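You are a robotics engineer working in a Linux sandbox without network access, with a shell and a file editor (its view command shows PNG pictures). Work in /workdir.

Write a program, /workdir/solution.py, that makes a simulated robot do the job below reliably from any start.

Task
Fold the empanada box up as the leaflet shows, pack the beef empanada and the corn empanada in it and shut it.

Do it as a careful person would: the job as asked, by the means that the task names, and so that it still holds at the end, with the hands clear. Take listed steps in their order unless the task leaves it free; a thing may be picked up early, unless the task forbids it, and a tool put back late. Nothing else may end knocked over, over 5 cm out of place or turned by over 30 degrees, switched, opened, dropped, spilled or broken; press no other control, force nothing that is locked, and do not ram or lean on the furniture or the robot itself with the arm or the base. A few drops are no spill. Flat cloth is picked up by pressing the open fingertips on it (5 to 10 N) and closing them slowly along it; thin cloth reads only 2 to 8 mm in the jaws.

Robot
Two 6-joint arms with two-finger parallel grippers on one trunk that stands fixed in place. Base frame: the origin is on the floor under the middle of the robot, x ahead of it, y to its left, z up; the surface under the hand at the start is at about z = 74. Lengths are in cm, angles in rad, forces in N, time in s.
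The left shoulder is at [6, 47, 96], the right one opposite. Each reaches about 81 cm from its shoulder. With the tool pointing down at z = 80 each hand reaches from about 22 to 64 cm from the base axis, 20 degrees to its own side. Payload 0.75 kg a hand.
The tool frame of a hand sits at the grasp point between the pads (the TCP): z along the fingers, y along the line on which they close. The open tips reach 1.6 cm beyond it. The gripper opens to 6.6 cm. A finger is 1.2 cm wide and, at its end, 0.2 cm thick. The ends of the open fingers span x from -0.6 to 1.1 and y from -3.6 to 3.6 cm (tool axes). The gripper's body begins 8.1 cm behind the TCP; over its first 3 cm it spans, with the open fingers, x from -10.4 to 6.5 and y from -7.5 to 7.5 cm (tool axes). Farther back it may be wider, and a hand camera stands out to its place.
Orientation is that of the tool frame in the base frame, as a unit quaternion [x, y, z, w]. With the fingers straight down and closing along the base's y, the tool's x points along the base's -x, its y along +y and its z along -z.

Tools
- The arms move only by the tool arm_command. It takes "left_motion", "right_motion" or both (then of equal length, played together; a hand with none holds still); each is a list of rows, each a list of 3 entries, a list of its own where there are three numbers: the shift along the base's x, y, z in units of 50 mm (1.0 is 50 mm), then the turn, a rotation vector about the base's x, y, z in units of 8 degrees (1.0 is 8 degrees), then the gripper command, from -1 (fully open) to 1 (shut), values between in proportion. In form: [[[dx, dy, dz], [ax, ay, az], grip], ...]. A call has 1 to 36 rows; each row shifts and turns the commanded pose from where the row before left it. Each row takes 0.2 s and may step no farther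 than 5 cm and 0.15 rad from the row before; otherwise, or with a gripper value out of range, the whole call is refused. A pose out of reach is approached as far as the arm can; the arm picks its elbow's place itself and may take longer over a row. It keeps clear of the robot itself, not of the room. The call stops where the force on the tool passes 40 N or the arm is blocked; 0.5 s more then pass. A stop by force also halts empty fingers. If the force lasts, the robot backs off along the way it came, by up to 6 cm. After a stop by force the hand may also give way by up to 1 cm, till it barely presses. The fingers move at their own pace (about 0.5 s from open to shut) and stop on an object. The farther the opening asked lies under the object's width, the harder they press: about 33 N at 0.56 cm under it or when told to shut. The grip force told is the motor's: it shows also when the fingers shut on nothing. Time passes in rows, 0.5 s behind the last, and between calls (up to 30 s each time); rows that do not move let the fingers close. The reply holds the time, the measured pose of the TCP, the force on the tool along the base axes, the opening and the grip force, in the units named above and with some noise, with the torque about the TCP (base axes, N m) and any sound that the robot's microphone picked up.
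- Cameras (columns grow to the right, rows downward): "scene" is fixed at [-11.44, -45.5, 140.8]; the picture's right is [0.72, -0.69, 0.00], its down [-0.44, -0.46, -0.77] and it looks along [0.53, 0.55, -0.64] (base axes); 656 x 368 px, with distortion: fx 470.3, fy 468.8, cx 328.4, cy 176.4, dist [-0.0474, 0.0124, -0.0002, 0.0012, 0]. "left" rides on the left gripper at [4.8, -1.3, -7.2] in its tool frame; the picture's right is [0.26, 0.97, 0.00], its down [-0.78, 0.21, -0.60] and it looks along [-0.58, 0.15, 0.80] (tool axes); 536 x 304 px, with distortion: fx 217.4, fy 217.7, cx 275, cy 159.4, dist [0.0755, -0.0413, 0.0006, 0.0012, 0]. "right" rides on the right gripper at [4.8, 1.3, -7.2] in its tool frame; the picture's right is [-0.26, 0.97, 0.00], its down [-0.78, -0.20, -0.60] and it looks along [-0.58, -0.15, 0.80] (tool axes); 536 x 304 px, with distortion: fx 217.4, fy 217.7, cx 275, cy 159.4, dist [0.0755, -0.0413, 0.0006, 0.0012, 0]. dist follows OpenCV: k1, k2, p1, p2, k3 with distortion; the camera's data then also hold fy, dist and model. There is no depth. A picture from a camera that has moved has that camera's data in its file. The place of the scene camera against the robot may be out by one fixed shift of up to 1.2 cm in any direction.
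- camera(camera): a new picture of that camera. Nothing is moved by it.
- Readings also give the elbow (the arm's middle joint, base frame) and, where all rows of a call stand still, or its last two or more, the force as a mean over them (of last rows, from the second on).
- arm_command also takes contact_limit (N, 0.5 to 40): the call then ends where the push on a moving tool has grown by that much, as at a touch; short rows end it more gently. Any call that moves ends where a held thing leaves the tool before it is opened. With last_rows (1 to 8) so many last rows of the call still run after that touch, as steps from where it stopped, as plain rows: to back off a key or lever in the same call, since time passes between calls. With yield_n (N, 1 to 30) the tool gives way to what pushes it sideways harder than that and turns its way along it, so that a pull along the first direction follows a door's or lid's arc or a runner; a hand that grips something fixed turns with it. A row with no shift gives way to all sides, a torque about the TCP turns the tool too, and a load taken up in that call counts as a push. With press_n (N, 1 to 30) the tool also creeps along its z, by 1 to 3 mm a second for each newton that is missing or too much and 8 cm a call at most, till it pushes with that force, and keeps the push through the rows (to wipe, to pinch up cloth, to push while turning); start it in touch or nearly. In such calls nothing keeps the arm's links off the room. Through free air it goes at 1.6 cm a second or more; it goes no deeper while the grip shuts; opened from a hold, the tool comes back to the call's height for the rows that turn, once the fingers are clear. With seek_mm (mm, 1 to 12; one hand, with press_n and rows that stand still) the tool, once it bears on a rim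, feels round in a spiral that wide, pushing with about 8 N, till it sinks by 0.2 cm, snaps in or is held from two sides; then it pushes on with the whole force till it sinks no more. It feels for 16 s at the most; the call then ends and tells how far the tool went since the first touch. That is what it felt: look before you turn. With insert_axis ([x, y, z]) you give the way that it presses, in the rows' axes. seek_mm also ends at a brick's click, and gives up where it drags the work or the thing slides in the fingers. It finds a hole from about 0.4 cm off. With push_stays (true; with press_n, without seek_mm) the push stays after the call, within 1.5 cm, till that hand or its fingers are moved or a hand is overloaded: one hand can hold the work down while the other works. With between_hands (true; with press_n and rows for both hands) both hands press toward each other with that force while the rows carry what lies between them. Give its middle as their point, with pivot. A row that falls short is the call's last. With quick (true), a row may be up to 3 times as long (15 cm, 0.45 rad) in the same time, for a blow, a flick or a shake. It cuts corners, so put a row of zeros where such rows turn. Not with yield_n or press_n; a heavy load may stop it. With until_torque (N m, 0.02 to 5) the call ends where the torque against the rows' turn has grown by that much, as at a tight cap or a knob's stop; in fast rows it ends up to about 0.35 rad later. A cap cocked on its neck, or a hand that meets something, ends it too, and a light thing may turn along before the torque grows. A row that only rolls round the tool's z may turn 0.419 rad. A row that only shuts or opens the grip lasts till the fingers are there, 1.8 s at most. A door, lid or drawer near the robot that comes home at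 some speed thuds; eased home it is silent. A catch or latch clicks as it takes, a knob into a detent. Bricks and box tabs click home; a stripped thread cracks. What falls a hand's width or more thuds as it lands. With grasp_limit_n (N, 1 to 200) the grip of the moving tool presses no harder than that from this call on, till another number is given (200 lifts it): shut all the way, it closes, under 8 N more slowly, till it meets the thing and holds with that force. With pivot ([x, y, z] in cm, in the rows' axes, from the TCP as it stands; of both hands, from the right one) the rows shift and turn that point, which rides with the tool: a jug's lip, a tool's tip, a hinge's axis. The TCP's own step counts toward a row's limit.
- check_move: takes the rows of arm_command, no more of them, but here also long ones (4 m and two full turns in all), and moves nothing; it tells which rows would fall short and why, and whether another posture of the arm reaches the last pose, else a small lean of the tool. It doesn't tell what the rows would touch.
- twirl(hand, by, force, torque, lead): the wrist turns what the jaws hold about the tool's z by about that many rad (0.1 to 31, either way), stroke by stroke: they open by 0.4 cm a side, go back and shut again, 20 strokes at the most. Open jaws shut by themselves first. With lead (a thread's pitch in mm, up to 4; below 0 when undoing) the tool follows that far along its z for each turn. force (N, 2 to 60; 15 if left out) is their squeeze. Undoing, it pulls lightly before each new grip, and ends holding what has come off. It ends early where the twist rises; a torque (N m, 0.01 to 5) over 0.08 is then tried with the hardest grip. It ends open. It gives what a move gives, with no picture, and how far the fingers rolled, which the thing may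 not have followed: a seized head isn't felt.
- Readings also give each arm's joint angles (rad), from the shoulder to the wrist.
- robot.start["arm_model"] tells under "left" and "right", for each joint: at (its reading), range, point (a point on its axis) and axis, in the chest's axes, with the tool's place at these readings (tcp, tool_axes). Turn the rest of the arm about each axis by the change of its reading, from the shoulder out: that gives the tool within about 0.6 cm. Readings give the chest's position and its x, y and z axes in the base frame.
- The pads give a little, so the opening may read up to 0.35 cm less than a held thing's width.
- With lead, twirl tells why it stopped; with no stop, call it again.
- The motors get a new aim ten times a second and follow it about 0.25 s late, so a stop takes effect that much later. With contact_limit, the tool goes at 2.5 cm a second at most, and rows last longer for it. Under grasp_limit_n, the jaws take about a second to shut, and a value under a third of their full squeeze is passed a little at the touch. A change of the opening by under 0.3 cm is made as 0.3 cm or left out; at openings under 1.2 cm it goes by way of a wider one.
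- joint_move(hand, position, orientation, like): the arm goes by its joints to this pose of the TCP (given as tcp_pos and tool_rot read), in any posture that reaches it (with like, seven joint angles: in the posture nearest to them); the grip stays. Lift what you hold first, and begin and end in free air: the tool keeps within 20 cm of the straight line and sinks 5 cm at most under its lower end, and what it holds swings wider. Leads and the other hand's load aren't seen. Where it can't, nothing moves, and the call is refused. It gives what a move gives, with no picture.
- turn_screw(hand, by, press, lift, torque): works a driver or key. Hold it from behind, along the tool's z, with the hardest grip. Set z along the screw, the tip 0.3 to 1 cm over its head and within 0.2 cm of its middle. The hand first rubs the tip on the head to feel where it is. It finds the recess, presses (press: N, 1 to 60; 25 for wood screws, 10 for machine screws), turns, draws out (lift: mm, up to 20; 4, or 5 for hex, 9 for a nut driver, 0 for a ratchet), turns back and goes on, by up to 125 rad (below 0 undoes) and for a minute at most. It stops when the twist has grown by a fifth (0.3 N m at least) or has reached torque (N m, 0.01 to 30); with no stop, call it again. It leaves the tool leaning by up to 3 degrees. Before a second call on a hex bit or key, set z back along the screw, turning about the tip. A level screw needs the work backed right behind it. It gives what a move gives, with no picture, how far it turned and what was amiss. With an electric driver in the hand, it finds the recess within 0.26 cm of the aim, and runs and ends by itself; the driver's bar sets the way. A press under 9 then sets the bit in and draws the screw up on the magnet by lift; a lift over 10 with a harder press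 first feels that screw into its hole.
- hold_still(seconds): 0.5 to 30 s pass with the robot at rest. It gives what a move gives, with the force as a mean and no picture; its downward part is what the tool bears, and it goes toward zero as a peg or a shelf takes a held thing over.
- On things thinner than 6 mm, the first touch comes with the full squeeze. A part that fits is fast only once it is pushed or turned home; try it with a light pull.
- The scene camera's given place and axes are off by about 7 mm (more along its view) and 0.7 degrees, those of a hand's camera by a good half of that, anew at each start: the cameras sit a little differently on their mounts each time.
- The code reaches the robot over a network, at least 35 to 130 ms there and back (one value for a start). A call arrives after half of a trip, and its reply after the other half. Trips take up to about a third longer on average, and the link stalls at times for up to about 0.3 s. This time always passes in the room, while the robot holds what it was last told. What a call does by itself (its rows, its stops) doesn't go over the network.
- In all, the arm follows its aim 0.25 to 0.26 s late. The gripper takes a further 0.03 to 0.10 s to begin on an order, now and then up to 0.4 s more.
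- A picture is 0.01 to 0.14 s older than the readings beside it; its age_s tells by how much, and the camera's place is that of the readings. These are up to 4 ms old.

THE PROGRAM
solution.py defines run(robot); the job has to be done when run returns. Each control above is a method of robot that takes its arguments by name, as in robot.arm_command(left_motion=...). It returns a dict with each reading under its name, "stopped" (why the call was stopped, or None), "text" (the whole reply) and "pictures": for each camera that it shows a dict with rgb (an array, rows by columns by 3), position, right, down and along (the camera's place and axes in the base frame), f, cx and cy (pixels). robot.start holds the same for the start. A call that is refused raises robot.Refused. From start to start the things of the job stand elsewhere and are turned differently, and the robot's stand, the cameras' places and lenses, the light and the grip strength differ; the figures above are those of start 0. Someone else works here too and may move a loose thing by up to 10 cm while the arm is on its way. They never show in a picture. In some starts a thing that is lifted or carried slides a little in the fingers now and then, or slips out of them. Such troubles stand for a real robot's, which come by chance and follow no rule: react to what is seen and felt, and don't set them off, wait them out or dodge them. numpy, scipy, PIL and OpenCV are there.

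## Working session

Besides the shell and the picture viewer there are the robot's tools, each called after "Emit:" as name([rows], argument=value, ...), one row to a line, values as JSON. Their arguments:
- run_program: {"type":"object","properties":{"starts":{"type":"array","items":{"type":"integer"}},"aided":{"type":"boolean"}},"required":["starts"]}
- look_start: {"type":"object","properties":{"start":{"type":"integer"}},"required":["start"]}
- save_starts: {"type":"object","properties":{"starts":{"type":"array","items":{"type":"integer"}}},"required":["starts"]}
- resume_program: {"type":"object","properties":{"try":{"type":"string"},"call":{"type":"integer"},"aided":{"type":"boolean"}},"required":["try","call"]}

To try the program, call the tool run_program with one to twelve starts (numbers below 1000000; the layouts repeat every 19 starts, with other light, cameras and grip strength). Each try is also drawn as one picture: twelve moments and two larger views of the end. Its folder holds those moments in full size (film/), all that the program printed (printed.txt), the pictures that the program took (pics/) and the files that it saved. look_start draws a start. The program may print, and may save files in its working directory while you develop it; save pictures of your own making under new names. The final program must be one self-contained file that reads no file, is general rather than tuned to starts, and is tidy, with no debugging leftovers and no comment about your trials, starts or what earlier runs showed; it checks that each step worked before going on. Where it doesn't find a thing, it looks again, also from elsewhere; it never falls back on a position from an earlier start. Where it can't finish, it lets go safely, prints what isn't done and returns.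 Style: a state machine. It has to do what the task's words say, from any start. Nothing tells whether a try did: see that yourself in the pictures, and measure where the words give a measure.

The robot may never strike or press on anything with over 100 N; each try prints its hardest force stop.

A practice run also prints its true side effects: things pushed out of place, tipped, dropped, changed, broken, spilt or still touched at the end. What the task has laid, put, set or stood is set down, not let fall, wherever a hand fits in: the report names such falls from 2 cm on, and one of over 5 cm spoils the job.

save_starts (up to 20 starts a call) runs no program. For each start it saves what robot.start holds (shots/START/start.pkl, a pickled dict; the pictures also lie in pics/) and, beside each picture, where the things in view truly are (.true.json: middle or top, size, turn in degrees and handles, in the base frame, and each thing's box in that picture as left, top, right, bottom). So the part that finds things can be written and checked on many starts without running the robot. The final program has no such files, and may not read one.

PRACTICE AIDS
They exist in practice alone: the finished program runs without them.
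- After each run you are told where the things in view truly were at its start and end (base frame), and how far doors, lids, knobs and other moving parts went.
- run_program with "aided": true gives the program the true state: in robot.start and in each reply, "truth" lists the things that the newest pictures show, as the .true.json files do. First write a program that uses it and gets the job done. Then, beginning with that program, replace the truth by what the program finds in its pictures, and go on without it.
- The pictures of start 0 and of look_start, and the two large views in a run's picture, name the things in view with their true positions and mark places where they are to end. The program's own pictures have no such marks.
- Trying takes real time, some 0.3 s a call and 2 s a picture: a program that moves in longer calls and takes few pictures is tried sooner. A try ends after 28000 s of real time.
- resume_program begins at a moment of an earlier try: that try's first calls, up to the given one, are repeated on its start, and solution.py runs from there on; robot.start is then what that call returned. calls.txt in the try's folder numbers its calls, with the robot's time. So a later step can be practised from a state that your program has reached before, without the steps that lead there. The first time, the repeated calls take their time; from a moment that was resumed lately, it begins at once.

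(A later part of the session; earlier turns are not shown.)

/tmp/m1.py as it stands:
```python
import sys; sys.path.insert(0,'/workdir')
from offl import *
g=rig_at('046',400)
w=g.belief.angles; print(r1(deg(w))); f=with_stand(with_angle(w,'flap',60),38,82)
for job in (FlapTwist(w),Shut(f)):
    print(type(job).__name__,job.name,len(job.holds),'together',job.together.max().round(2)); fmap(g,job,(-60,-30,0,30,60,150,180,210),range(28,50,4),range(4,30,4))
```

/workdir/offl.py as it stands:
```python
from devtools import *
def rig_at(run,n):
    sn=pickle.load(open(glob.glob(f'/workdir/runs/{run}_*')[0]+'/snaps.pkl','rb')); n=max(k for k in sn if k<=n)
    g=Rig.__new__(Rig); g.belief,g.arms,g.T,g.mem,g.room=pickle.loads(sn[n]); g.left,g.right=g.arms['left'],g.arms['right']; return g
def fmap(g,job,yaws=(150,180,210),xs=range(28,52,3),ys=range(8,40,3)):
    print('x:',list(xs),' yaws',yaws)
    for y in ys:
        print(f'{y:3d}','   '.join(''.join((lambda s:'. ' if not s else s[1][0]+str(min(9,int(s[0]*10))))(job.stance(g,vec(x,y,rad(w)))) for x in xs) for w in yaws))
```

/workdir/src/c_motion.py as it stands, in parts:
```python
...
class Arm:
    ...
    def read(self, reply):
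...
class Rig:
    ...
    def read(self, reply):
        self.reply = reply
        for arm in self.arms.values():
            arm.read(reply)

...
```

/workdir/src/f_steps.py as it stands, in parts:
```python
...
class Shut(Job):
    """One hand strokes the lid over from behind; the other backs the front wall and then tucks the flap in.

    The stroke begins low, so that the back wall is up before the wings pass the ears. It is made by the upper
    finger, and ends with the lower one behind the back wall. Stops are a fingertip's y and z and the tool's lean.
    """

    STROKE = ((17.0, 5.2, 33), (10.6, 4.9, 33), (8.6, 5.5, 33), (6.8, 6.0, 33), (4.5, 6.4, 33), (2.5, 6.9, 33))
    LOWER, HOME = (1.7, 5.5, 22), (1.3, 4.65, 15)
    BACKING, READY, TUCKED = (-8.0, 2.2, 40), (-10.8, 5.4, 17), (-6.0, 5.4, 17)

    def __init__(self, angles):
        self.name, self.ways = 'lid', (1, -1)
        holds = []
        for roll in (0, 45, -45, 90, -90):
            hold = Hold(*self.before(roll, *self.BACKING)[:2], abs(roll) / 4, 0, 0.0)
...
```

Emit:
resume_program(try="046_start0", call=402, aided=true)

```text
start 0: the program crashed; ended at 1512 s after 90 calls; force stops 0; side effects: none; picture: runs/053_start0/film.png
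truly, at the start (base frame, cm): empanada box middle [41.8, 21.8, 74.1], turned 164.0 degrees; beef empanada middle [34.4, -21.6, 76.1], turned 32.0 degrees; empanada box inside top [41.7, 21.7, 74.3], turned 164.0 degrees; corn empanada middle [38.7, -30.7, 76.1], turned 17.0 degrees; serving board middle [36.5, -26.1, 74.4], turned 25.0 degrees; empanada box lid flap middle [34.0, -5.3, 74.1], turned to 0.0 degrees (shut 90.0, open 0.0); empanada box left lid wing middle [45.4, 0.4, 74.1], turned to 0.0 degrees (shut 90.0, open 0.0); empanada box lid middle [36.5, 3.3, 74.1], turned to 0.0 degrees (shut 90.0, open 0.0); empanada box right back ear middle [29.1, 15.2, 74.1], turned to 0.0 degrees (shut 90.0, open 0.0); empanada box back wall middle [39.1, 12.3, 74.1], turned to -0.0 degrees (shut 90.0, open 0.0); empanada box right lid wing middle [27.3, 5.6, 74.1], turned to 0.0 degrees (shut 90.0, open 0.0); empanada box right side middle [31.8, 24.7, 74.1], turned to 0.0 degrees (shut 90.0, open 0.0); empanada box left back ear middle [49.1, 9.5, 74.1], turned to 0.0 degrees (shut 90.0, open 0.0); empanada box left side middle [51.8, 19.0, 74.1], turned to 0.0 degrees (shut 90.0, open 0.0); empanada box front wall middle [44.5, 31.4, 74.1], turned to -0.0 degrees (shut 90.0, open 0.0); empanada box right front ear middle [34.6, 34.5, 74.1], turned to -0.0 degrees (shut 90.0, open 0.0)
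truly, at the end (base frame, cm): empanada box middle [29.7, 14.3, 74.1], turned 178.0 degrees; beef empanada middle [34.4, -21.6, 76.1], turned 32.0 degrees; empanada box inside top [29.7, 14.1, 74.3], turned 178.0 degrees; corn empanada middle [38.7, -30.7, 76.1], turned 17.0 degrees; empanada box front wall middle [30.0, 21.9, 76.4], turned to 89.4 degrees (shut 90.0, open 0.0); empanada box inner wall middle [29.9, 21.2, 76.5], turned to 97.4 degrees (shut 90.0, open 0.0); empanada box wall top middle [29.9, 21.6, 78.7], turned to 81.6 degrees (shut 90.0, open 0.0); empanada box left side middle [37.9, 14.0, 76.4], turned to 89.2 degrees (shut 90.0, open 0.0); empanada box right side middle [21.5, 14.5, 76.4], turned to 89.2 degrees (shut 90.0, open 0.0); empanada box left back ear middle [35.1, 6.6, 76.4], turned to 87.1 degrees (shut 90.0, open 0.0); empanada box right back ear middle [23.8, 7.0, 76.4], turned to 87.8 degrees (shut 90.0, open 0.0); empanada box back wall middle [29.4, 4.5, 75.1], turned to 24.2 degrees (shut 90.0, open 0.0); empanada box left lid wing middle [36.6, 0.4, 83.4], turned to 101.8 degrees (shut 90.0, open 0.0); empanada box lid middle [29.2, -0.7, 82.4], turned to 38.8 degrees (shut 90.0, open 0.0); empanada box right lid wing middle [21.9, 0.9, 83.4], turned to 101.9 degrees (shut 90.0, open 0.0); serving board middle [36.5, -26.1, 74.4], turned 25.0 degrees
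truly, parts that move: empanada box lid flap turns from 90 (shut) to 0 (open) degrees: 0 at the start, 0 to 98.6 on the way, 33.7 at the end; empanada box left lid wing turns from 90 (shut) to 0 (open) degrees: 0 at the start, 0 to 101.8 on the way, 101.8 at the end; empanada box lid turns from 90 (shut) to 0 (open) degrees: 0 at the start, 0 to 55.7 on the way, 38.8 at the end; empanada box right back ear turns from 90 (shut) to 0 (open) degrees: 0 at the start, 0 to 146.9 on the way, 87.8 at the end; empanada box back wall turns from 90 (shut) to 0 (open) degrees: -0 at the start, -0.1 to 52.1 on the way, 24.2 at the end; empanada box right lid wing turns from 90 (shut) to 0 (open) degrees: 0 at the start, 0 to 102 on the way, 101.9 at the end; empanada box right side turns from 90 (shut) to 0 (open) degrees: 0 at the start, 0 to 89.7 on the way, 89.2 at the end; empanada box left back ear turns from 90 (shut) to 0 (open) degrees: 0 at the start, 0 to 145.9 on the way, 87.1 at the end
Traceback (most recent call last):
  File "solution.py", line 6, in run
    for n in('back ear+','back ear-','flap','shut'): do(g,n)
                                                     ~~^^^^^
  File "/workdir/exp.py", line 40, in do
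    arm,holder,way=begin(g,job,s); job.perform(g,arm,holder,way)
                   ~~~~~^^^^^^^^^
  File "/workdir/exp.py", line 24, in begin
    g.approach(arm,*job.hover(way))
    ~~~~~~~~~~^^^^^^^^^^^^^^^^^^^^^
  File "/workdir/src/c_motion.py", line 249, in approach
    self.travel(arm, origin + axes @ (point - R @ pivot), axes @ R, gap, pivot)
    ~~~~~~~~~~~^^^^^^^^^^^^^^^^^^^^^^^^^^^^^^^^^^^^^^^^^^^^^^^^^^^^^^^^^^^^^^^^
  File "/workdir/src/c_motion.py", line 236, in travel
    raise Trouble(f'no free way for the {arm.hand} hand')
sol.Trouble: no free way for the right hand
```

```bash
cd /workdir; ./ll 300 | grep -v 'finish\|begin\|move_box\|look . ok'
```

```text
/workdir/runs/053_start0
402 JUMP left [0.004, -0.007, 0.017, -0.006, -0.003, 0.007]
403 JUMP right [0.002, 0.005, 0.011, -0.012, -0.008, 0.011]
MOVE left [8.2, -3.5, 1.8] False [33.7, 18.3, 167.2] -> [38.2, 12.3, 177.2] 4
407 look l BAD 17/17 d[0.0, 0.0],0.0 err[0.3, 0.2],0 | 33.4,18.1,167 F=89 T=82 I=98 L=56 S+=90 S-=90 Ef+=90 Eb+=62 Eb-=72 W+=102 W-=102 | 
JOB back ear+ 0.30 right (-15, -1) hold [-0.0, -0.8, 0.3] -18 [0.0, 0.3, -1.0]
419 perform |r e[-0.09,-0.02,0.12] 0.4 F[-1,-3,4] o0.18/33 | 37.9,12.1,177 L=43 Eb+=61
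420 perform |r e[-0.28,0.22,0.21] 1.8 F[-2,-5,-0] o0.18/33 | 37.9,12.1,177 S+=89 Eb+=147
421 wait 37.9,12.1,178 S+=88
422 perform |r e[-0.03,0.11,0.02] 0.3 F[-3,-7,-2] o2.99/0 | 37.9,12.1,178 S+=89 Eb+=88
MOVE left [8.2, 3.5, 1.8] False [38.2, 12.3, 177.8] -> [44.2, 8.3, 127.8] 6
JOB back ear- 0.48 right (-15, 1) hold [-0.0, -0.8, 0.3] -18 [-0.2, 0.3, -1.0]
440 JUMP right [-0.003, -0.011, 0.021, 0.0, -0.009, -0.003]
444 perform |r e[-0.03,-0.07,-0.04] 0.1 F[-1,2,0] o0.18/33 | 43.9,8.2,128 
445 perform |r e[0.22,0.04,0.06] 2.0 F[1,-11,-3] o0.21/33 | 43.9,8.2,128 S-=89 Eb-=146
446 wait 44.0,8.2,128 S-=88
447 perform |r e[0.18,-0.11,0.32] 0.6 F[1,-4,-2] o2.99/0 | 44.0,8.2,128 S-=89 Eb-=87
MOVE left [8.2, 3.5, 1.8] False [44.5, 8.6, 127.9] -> [34.0, 12.6, 177.9] 8
JOB flap 1.00 right (-18, 1) hold [-0.0, 2.1, 0.3] -18 [0.2, 0.3, -1.0]
467 perform |r e[0.01,-0.13,-0.1] 0.4 F[3,3,1] o0.18/33 | 33.9,12.3,178 Fl=24
468 perform |r e[0.02,-0.02,0.07] 0.2 F[3,5,3] o0.18/33 | 33.9,12.3,178 L=26 Fl=63
469 perform |r e[0.02,0.21,0.12] 0.4 F[3,6,2] o0.18/33 | 33.9,12.3,178 L=15 Fl=98
470 wait 33.9,12.3,178 Fl=99
471 perform |r e[-0.04,0.11,-0.07] 0.3 F[-2,-5,-1] o0.18/33 | 33.9,12.3,178 B=2.1 L=48 Fl=36
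472 perform |r e[-0.13,0.14,-0.74] 0.8 F[3,12,-8] o0.18/33 | 33.9,12.3,178 B=52 L=33 Fl=18
473 wait 33.9,12.3,178 Fl=17
474 perform |r e[-0.1,0.01,-0.19] 0.3 F[-5,-11,-1] o0.18/33 | 33.9,12.3,178 B=39 L=38 Fl=27
475 perform |r e[0.08,0.18,0.03] 0.2 F[3,10,-3] | 33.9,12.3,178 B=25 L=39 Fl=34
MOVE left [-8.2, 3.5, 1.8] False [34.3, 12.5, 178.2] -> [29.8, 14.5, 178.2] 4
JOB lid 1.00 right 1 hold [0.0, -8.0, 2.2] 11.25 [0.0, 0.6, -0.8]
    self.travel(arm, origin + axes @ (point - R @ pivot), axes @ R, gap, pivot)
    ~~~~~~~~~~~^^^^^^^^^^^^^^^^^^^^^^^^^^^^^^^^^^^^^^^^^^^^^^^^^^^^^^^^^^^^^^^^
  File "/workdir/src/c_motion.py", line 236, in travel
    raise Trouble(f'no free way for the {arm.hand} hand')
sol.Trouble: no free way for the right hand
```

```bash
cd /workdir
./ll 14 | head -14; python3 - <<'E'
s=open('src/f_steps.py').read()
s=s.replace("STROKE = ((17.0, 5.2, 33), (10.6, 4.9, 33),","STROKE = ((23.0, 12.0, 38), (12.4, 11.0, 36), (12.0, 5.0, 33), (10.6, 4.9, 33),")
open('src/f_steps.py','w').write(s)
E
python3 /tmp/m1.py | tail -9
```

```text
/workdir/runs/053_start0
472 perform |r e[-0.13,0.14,-0.74] 0.8 F[3,12,-8] o0.18/33 | 33.9,12.3,178 B=52 L=33 Fl=18
473 wait 33.9,12.3,178 Fl=17
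474 perform |r e[-0.1,0.01,-0.19] 0.3 F[-5,-11,-1] o0.18/33 | 33.9,12.3,178 B=39 L=38 Fl=27
475 perform |r e[0.08,0.18,0.03] 0.2 F[3,10,-3] | 33.9,12.3,178 B=25 L=39 Fl=34
477 finish |l e[-0.11,-0.15,-0.04] 0.3 F[1,-1,-2] | 33.9,12.3,178 
480 look l ok 134/131 d[0.16, 0.02],-0.1 err[0.4, 0.2],0 | 33.9,12.3,178  | 
MOVE left [-8.2, 3.5, 1.8] False [34.3, 12.5, 178.2] -> [29.8, 14.5, 178.2] 4
483 look l ok 103/92 d[-0.1, -0.1],-0.1 err[0.3, 0.1],0 | 33.9,12.3,178  | 
484 move_box |l e[0.03,-0.2,-0.1] 0.2 F[2,-2,3] o0.18/33 | 33.9,12.3,178 
485 move_box |l e[0.18,0.12,0.16] 0.3 F[4,-4,-3] o0.18/33 | 29.7,14.3,178 z0.1 t1 
486 move_box |l e[-0.13,-0.11,0.2] 0.3 F[1,0,-4] | 29.7,14.3,178 B=24
489 look l ok 86/97 d[0.02, -0.02],-0.1 err[0.1, 0.2],0 | 29.7,14.3,178  | 
JOB lid 1.00 right 1 hold [0.0, -8.0, 2.2] 11.25 [0.0, 0.6, -0.8]
Shut lid 5 together 1.11
x: [28, 32, 36, 40, 44, 48]  yaws (-60, -30, 0, 30, 60, 150, 180, 210)
  4 . . . . . .    . . . . . .    l5l5l6l7l7l9   . . . . . .    . . . . . .    . . . . . .    . . . . r2r4   . . r2. . . 
  8 . . . . . .    . . . . . .    l8l6l9l9l9.    . . . . . .    . . . . . .    . . . . . r0   r7r3. . r3.    . . r7. . . 
 12 . . . . . .    . . . . . .    l8l9l9l8. .    . . . . . .    . . . . . .    . . . . . .    r9r9r7. . .    . r1. . . . 
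 16 . . . . . .    . . . . . .    l8l9l4. . .    . . . . . .    . . . . . .    . . . . . .    r9r3. . . .    . . . . . . 
 20 . . . . . .    . . . . . .    l4. . . . .    . . . . . .    . . . . . .    . . . . . .    . . . . . .    . . . . . . 
 24 . . . . . .    . . . . . .    . . . . . .    . . . . . .    . . . . . .    . . . . . .    . . . . . .    . . . . . . 
 28 . . . . . .    . . . . . .    . . . . . .    . . . . . .    . . . . . .    . . . . . .    . . . . . .    . . . . . . 
```

```bash
cd /workdir && ls && wc -l src/*.py exp.py devtools.py && cat solution.py
```

```text
__pycache__
ctl.py
dev.py
devtools.py
exp.py
geo0.py
id1.py
id2.py
id3.py
kin.py
ll
mock.py
mont.py
offl.py
pics
runs
shots
solution.py
src
start0
t1.py
t10.py
t11.py
t12.py
t13.py
t2.py
t3.py
t4.py
t5.py
t6.py
t7.py
t8.py
t9.py
v
vis.py
vis0.py
   234 src/a_geom.py
   314 src/b_vision.py
   249 src/c_motion.py
    91 src/d_room.py
   115 src/e_plan.py
   531 src/f_steps.py
   222 src/g_look.py
   123 src/h_move.py
    60 exp.py
    91 devtools.py
  2030 total
import sys; sys.path.insert(0,'/workdir')
from exp import *
def run(robot):
    g=start(robot,('046',402))
    for a in g.arms.values(): g.jump(a,a.aim_q)
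    for n in('back ear+','back ear-','flap','shut'): do(g,n)
```

```bash
cd /workdir && cat exp.py && cat devtools.py
```

```text
from devtools import *
def make(name,a):
    if name=='shut': return Shut(a)
    if name[0]=='P': return WingPinch(name[1:],a)
    return FrontRoll(a) if name=='front' else LidLift(a) if name=='lid' else FlapTwist(a) if name=='flap' else WingTwist(name,a) if 'wing' in name else Ear(name,a) if 'ear' in name else Fold(name,a)
def suits(g,job):
    def f(pose,least):
        s=job.stance(g,pose,least); return s[0] if s else 0
    return f
def place(g,job):
    for _ in range(3):
        s=job.stance(g,g.belief.pose)
        if s and s[0]>0.55: return s
        m=plan_move(g,suits(g,job),s[0]+0.15 if s else 0)
        if not m: break
        g.log('MOVE',m[0].hand,r1(m[0].point),m[0].pressed,r1(m[1][0]*[1,1,57.3]),'->',r1(m[1][-1]*[1,1,57.3]),len(m[1]))
        park(g,g.arms[OTHER[m[0].hand]]); move_box(g,*m); park(g,g.right); see(g)
    return job.stance(g,g.belief.pose)
def begin(g,job,s):
    score,hand,way,h=s; spot,R,pivot,lean=h.spot,h.R,h.pivot,h.lean; arm,holder=g.arms[hand],g.arms[OTHER[hand]]
    g.log('JOB',job.name,f'{score:.2f}',hand,way,'hold',r1(spot),lean,r1(R[:,2])); g.mem['s']=s
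    park(g,arm); g.approach(holder,spot+3*UP-(0 if h.force else 2)*EY,R,pivot,h.gap)
    g.play(g.path(holder).to(spot+0.6*UP).to(spot,push=-h.force*UP,rows=4))
    g.approach(arm,*job.hover(way))
    try: check_box(g,arm)
    except Moved as e: g.log('CHECK',e)
    return arm,holder,way
def see(g,about=ZERO):
    try: observe(g,about)
    except Trouble as e:
        g.log('OBSERVE FAILED',e); g.belief.expect_box(*(vec(g.spy.pose())+[0.25,0.05,0]),0.2,0.01); g.snap()
def finish(g,arm,holder,about=ZERO):
    if g.aid: g.aided_angles()
    park(g,arm)
    if holder: g.play(g.path(holder).to(push=ZERO,rows=2).by(4*UP)); park(g,holder)
    see(g,about)
def do(g,name):
    job=make(name,g.belief.angles); s=place(g,job)
    if not s: raise Trouble('no stance for '+name)
    arm,holder,way=begin(g,job,s); job.perform(g,arm,holder,way)
    for n in([name,'top','inner'] if name=='front' else [job.name]): g.belief.expect_angle(n,97 if name[0]=='P' else 90 if 'back ear' in n else 74 if 'ear' in n or 'wing' in n else 81 if 'side' in n else 65 if n=='lid' else 67 if n=='flap' else 90,10)
    if name=='flap': g.belief.expect_angle('back',38,10); g.belief.expect_angle('lid',43,10)
    finish(g,arm,holder,vec(0,12,5) if job.name[:4] in('wing','flap','lid') else ZERO)

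def start_side(g,end):
    jobs=[SideStart(e+' ear'+end,g.belief.angles) for e in('back','front')]
    class Any:
        def stance(s,g,pose,least=0):
            b=[(j.stance(g,pose,least),j) for j in jobs]; b=[x for x in b if x[0]]
            if not b: return None
            st,s.job=max(b,key=lambda x:x[0][0]); return st
    a=Any(); s=place(g,a)
    if not s: raise Trouble('no stance for start '+end)
    arm,holder,way=begin(g,a.job,s); a.job.perform(g,arm,holder,way); g.belief.expect_angle('side'+end,14,5); g.belief.expect_angle(a.job.name,6,4); finish(g,arm,holder)

def start(robot,resume=None,aid=True):
    if os.environ.get('MOCK') or not resume:
        g=DevRig(robot); g.aid=aid and not os.environ.get('MOCK'); survey(g); g.snap()
    else: g=DevRig(robot,resume); g.aid=aid
    return g
"development only: logging, snapshots, truth"
import sys,os,glob,pickle,types,time,re
def load(parts=None):
    m=types.ModuleType('sol'); sys.modules['sol']=m
    for f in sorted(glob.glob('/workdir/src/[a-y]_*.py')): exec(compile(open(f).read(),f,'exec'),m.__dict__)
    return m
S=load(); globals().update({k:v for k,v in S.__dict__.items() if not k.startswith('__')})
TN={'front':'front wall','top':'wall top','inner':'inner wall','back':'back wall','lid':'lid','flap':'lid flap','side+':'right side','side-':'left side','front ear+':'right front ear','front ear-':'left front ear','back ear+':'right back ear','back ear-':'left back ear','wing+':'right lid wing','wing-':'left lid wing'}
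SH={'front':'F','top':'T','inner':'I','back':'B','lid':'L','flap':'Fl','side+':'S+','side-':'S-','front ear+':'Ef+','front ear-':'Ef-','back ear+':'Eb+','back ear-':'Eb-','wing+':'W+','wing-':'W-'}
r1=lambda x,n=1:np.round(np.asarray(x,float),n).tolist()
class Spy:
    "wraps the robot: counts calls, keeps the newest truth, logs"
    def __init__(s,robot,n=0): s._r=robot; s.n=n; s.start=robot.start; s.Refused=robot.Refused; s.T={}; s.last={}; s.t=0; s.f=open('log.txt','w'); s.note(robot.start); s.tag=''; s.t=0
    def note(s,r):
        s.fresh={t['name']:t for t in r.get('truth',[]) or []}; s.T.update(s.fresh); s.t=r.get('time_s',s.t)
    def log(s,*a): print(*a,file=s.f,flush=True)
    def ang(s,n): return s.T.get('empanada box '+TN[n],{}).get('now',0)
    def pose(s): b=s.T['empanada box']; return b['centre'][0],b['centre'][1],rad(b['yaw'])
    def state(s,names=None):
        b=s.fresh.get('empanada box'); o=f"{b['centre'][0]},{b['centre'][1]},{b['yaw']:.0f}"+(f" z{b['centre'][2]-74.15:.1f}" if b['centre'][2]>74.25 else '')+(f" t{b['tilt']}" if b['tilt'] else '') if b else 'box?'
        last=s.last; now={n:(lambda a:round(a,1) if abs(a)<6 and abs(a)>0.45 else round(a))(s.fresh['empanada box '+t]['now']) for n,t in TN.items() if 'empanada box '+t in s.fresh}
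        s.last={**last,**now}; return o+' '+' '.join(f'{SH[n]}={a}' for n,a in now.items() if a!=last.get(n,0))
    def __getattr__(s,k):
        def call(**kw):
            r=getattr(s._r,k)(**kw); s.n+=1; s.note(r); return r
        return call
def sheet(ims,cols,path='/workdir/v/a.png'):
    h,w=ims[0].shape[:2]; ims=[cv2.resize(i,(w,h)) for i in ims]
    while len(ims)%cols: ims.append(np.zeros_like(ims[0]))
    cv2.imwrite(path,np.vstack([np.hstack(ims[i:i+cols]) for i in range(0,len(ims),cols)]))
def draw(view,m,sc=1):
    im=cv2.resize(view.rgb[...,::-1].astype(np.uint8),None,fx=sc,fy=sc,interpolation=cv2.INTER_CUBIC)
    if m is not None:
        for uv,k,ok,h in zip(m.pixels,m.kind,m.matched,m.hidden):
            if ok or not h: cv2.circle(im,tuple(np.round((uv+0.5)*sc-0.5).astype(int).tolist()),1,[(0,255,0),(255,255,0),(255,0,255)][k] if ok else (0,0,255),-1)
    return im
class DevRig(Rig):
    def __init__(s,robot,resume=None):
        s.spy=Spy(robot,resume[1] if resume else 0); super().__init__(s.spy); s.snaps={}; s.log=s.spy.log; s.rec=[]; s.aid=False; hook(s)
        if resume:
            s.snaps={k:v for k,v in pickle.load(open(glob.glob(f'/workdir/runs/{resume[0]}_*')[0]+'/snaps.pkl','rb')).items() if k<=resume[1]}
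            s.belief,s.arms,s.spy.T,s.mem,s.room=pickle.loads(s.snaps[max(s.snaps)]); s.left,s.right=s.arms['left'],s.arms['right']; s.read(robot.start)
            for a in s.arms.values():
                if not hasattr(a,'key'): a.key=(*a.aim(),a.gap,a.push,a.pivot)
        else: s.mem={}
    def snap(s): s.snaps[s.spy.n]=pickle.dumps((s.belief,s.arms,s.spy.T,s.mem,s.room)); pickle.dump(s.snaps,open('snaps.pkl','wb'))
    def play(s,*paths,tag='',**kw):
        err=None
        try: super().play(*paths,**kw)
        except Trouble as e: err=e
        o=f'{s.spy.n} {tag or sys._getframe(1).f_code.co_name}'
        if o.endswith('travel') and not err: s.snap(); return
        for p in paths:
            a=p.arm; P,R=a.pose(); P2,R2=a.aim(); e=(P+R@a.pivot-P2-R2@a.pivot)@p.axes
            o+=f" |{a.hand[0]} e{r1(e,2)} {deg(norm(rotvec(R@R2.T))):.1f} F{r1(vec(s.reply[a.hand+'_ft_force'])@p.axes,0)}".replace('.0,',',').replace('.0]',']').replace(', ',',')+(f" o{a.opening}/{s.reply[a.hand+'_finger_force']:.0f}" if a.opening<6.5 and a.opening>0.03 else '')
        ex=[l for l in s.reply['text'].split('\n') if l and not l.startswith(('time_s','left_','right_','chest','left joints','right joints','stops so far'))]
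        s.log(o,'|',s.spy.state(),*ex,*([f'TROUBLE {err}'] if err else [])); s.snap()
        if err: raise err
    def send(s,keys,options):
        d=super().send(keys,options)
        if d is not None: s.log(s.spy.n,'STOP at key',d,s.reply['stopped'],s.spy.state())
        return d
    def wait(s,t): super().wait(t); s.log(s.spy.n,'wait',s.spy.state()); s.snap()
    def jump(s,arm,q): s.log(s.spy.n,'JUMP',arm.hand,r1(arm.q-q,3)); super().jump(arm,q); s.snap()
    def view(s,camera,picture=None):
        if picture is None:
            picture=s.robot.camera(camera=camera)['pictures'][camera]
        v=super().view(camera,picture); v.n=s.spy.n
        pickle.dump(dict(pic=picture,camera=camera,joints=getattr(v,'joints',None),mount=getattr(v,'mount',None),belief=s.belief,truth=s.spy.fresh,T=s.spy.T),open(f'v{v.n:03d}_{camera}.pkl','wb'))
        cv2.imwrite(f'p{v.n:03d}_{camera}.png',picture['rgb'][:,:,::-1]); s.snap()
        if s.aid: s.aided_angles()
        return v
    def aided_angles(s,dev=3):
        for n in TN: s.belief.expect_angle(n,s.spy.ang(n),dev if abs(s.spy.ang(n))>1.5 else 0.5)
    def peek(s,camera,absorb=True,aided=True):
        v=s.view(camera); b=s.belief
        if aided: s.aided_angles()
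        R,t,J,C=b.prediction(v); f=fit_box(v,R,t,b.angles,C)
        if f is None: s.log(v.n,'no fit'); return
        m=f[2]; cv2.imwrite(f'p{v.n:03d}_{camera}.png',draw(v,m)); q=m.matched.sum()/max(1,(~m.hidden).sum())
        if absorb and q>0.5: b.absorb(J,C,f[0],f[1])
        s.log(v.n,'look',camera,f'{m.matched.sum()}/{(~m.hidden).sum()} d',r1(f[0][:3],2),r1(deg(f[0][3:6])),'sd',r1(np.sqrt(np.diag(f[1]))[:3],2),'box',r1(b.mean[b.BOX[:2]]),f'{deg(b.mean[b.BOX[5]]):.1f}','|',s.spy.state(),'|',' '.join(f'{SH[n]}~{b.angle(n):.0f}' for n in TN if abs(b.angle(n)-s.spy.ang(n))>3)); s.snap(); return f

_match=S.match_box
def hook(g):
    def match(belief,view,guess=None):
        p0=belief.pose; ok=_match(belief,view,guess); m=getattr(view,'marks',None); d=belief.pose-p0
        if m is not None: cv2.imwrite(f'p{view.n:03d}_{view.camera}.png',draw(view,m))
        t=g.spy.T.get('empanada box'); e=f" err{r1(belief.pose[:2]-t['centre'][:2])},{deg(wrap(belief.pose[2]-rad(t['yaw']))):.0f}" if t else ''
        g.log(view.n,'look',view.camera[0],'ok' if ok else 'BAD',f'{m.matched.sum()}/{(~m.hidden).sum()}' if m is not None else '',f'd{r1(d[:2],2)},{deg(d[2]):.1f}'+e,'|',g.spy.state(),'|',' '.join(f'{SH[n]}~{belief.angle(n):.0f}' for n in TN if abs(belief.angle(n)-g.spy.ang(n))>4 and g.spy.T)); g.snap(); return ok
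    S.match_box=match
```

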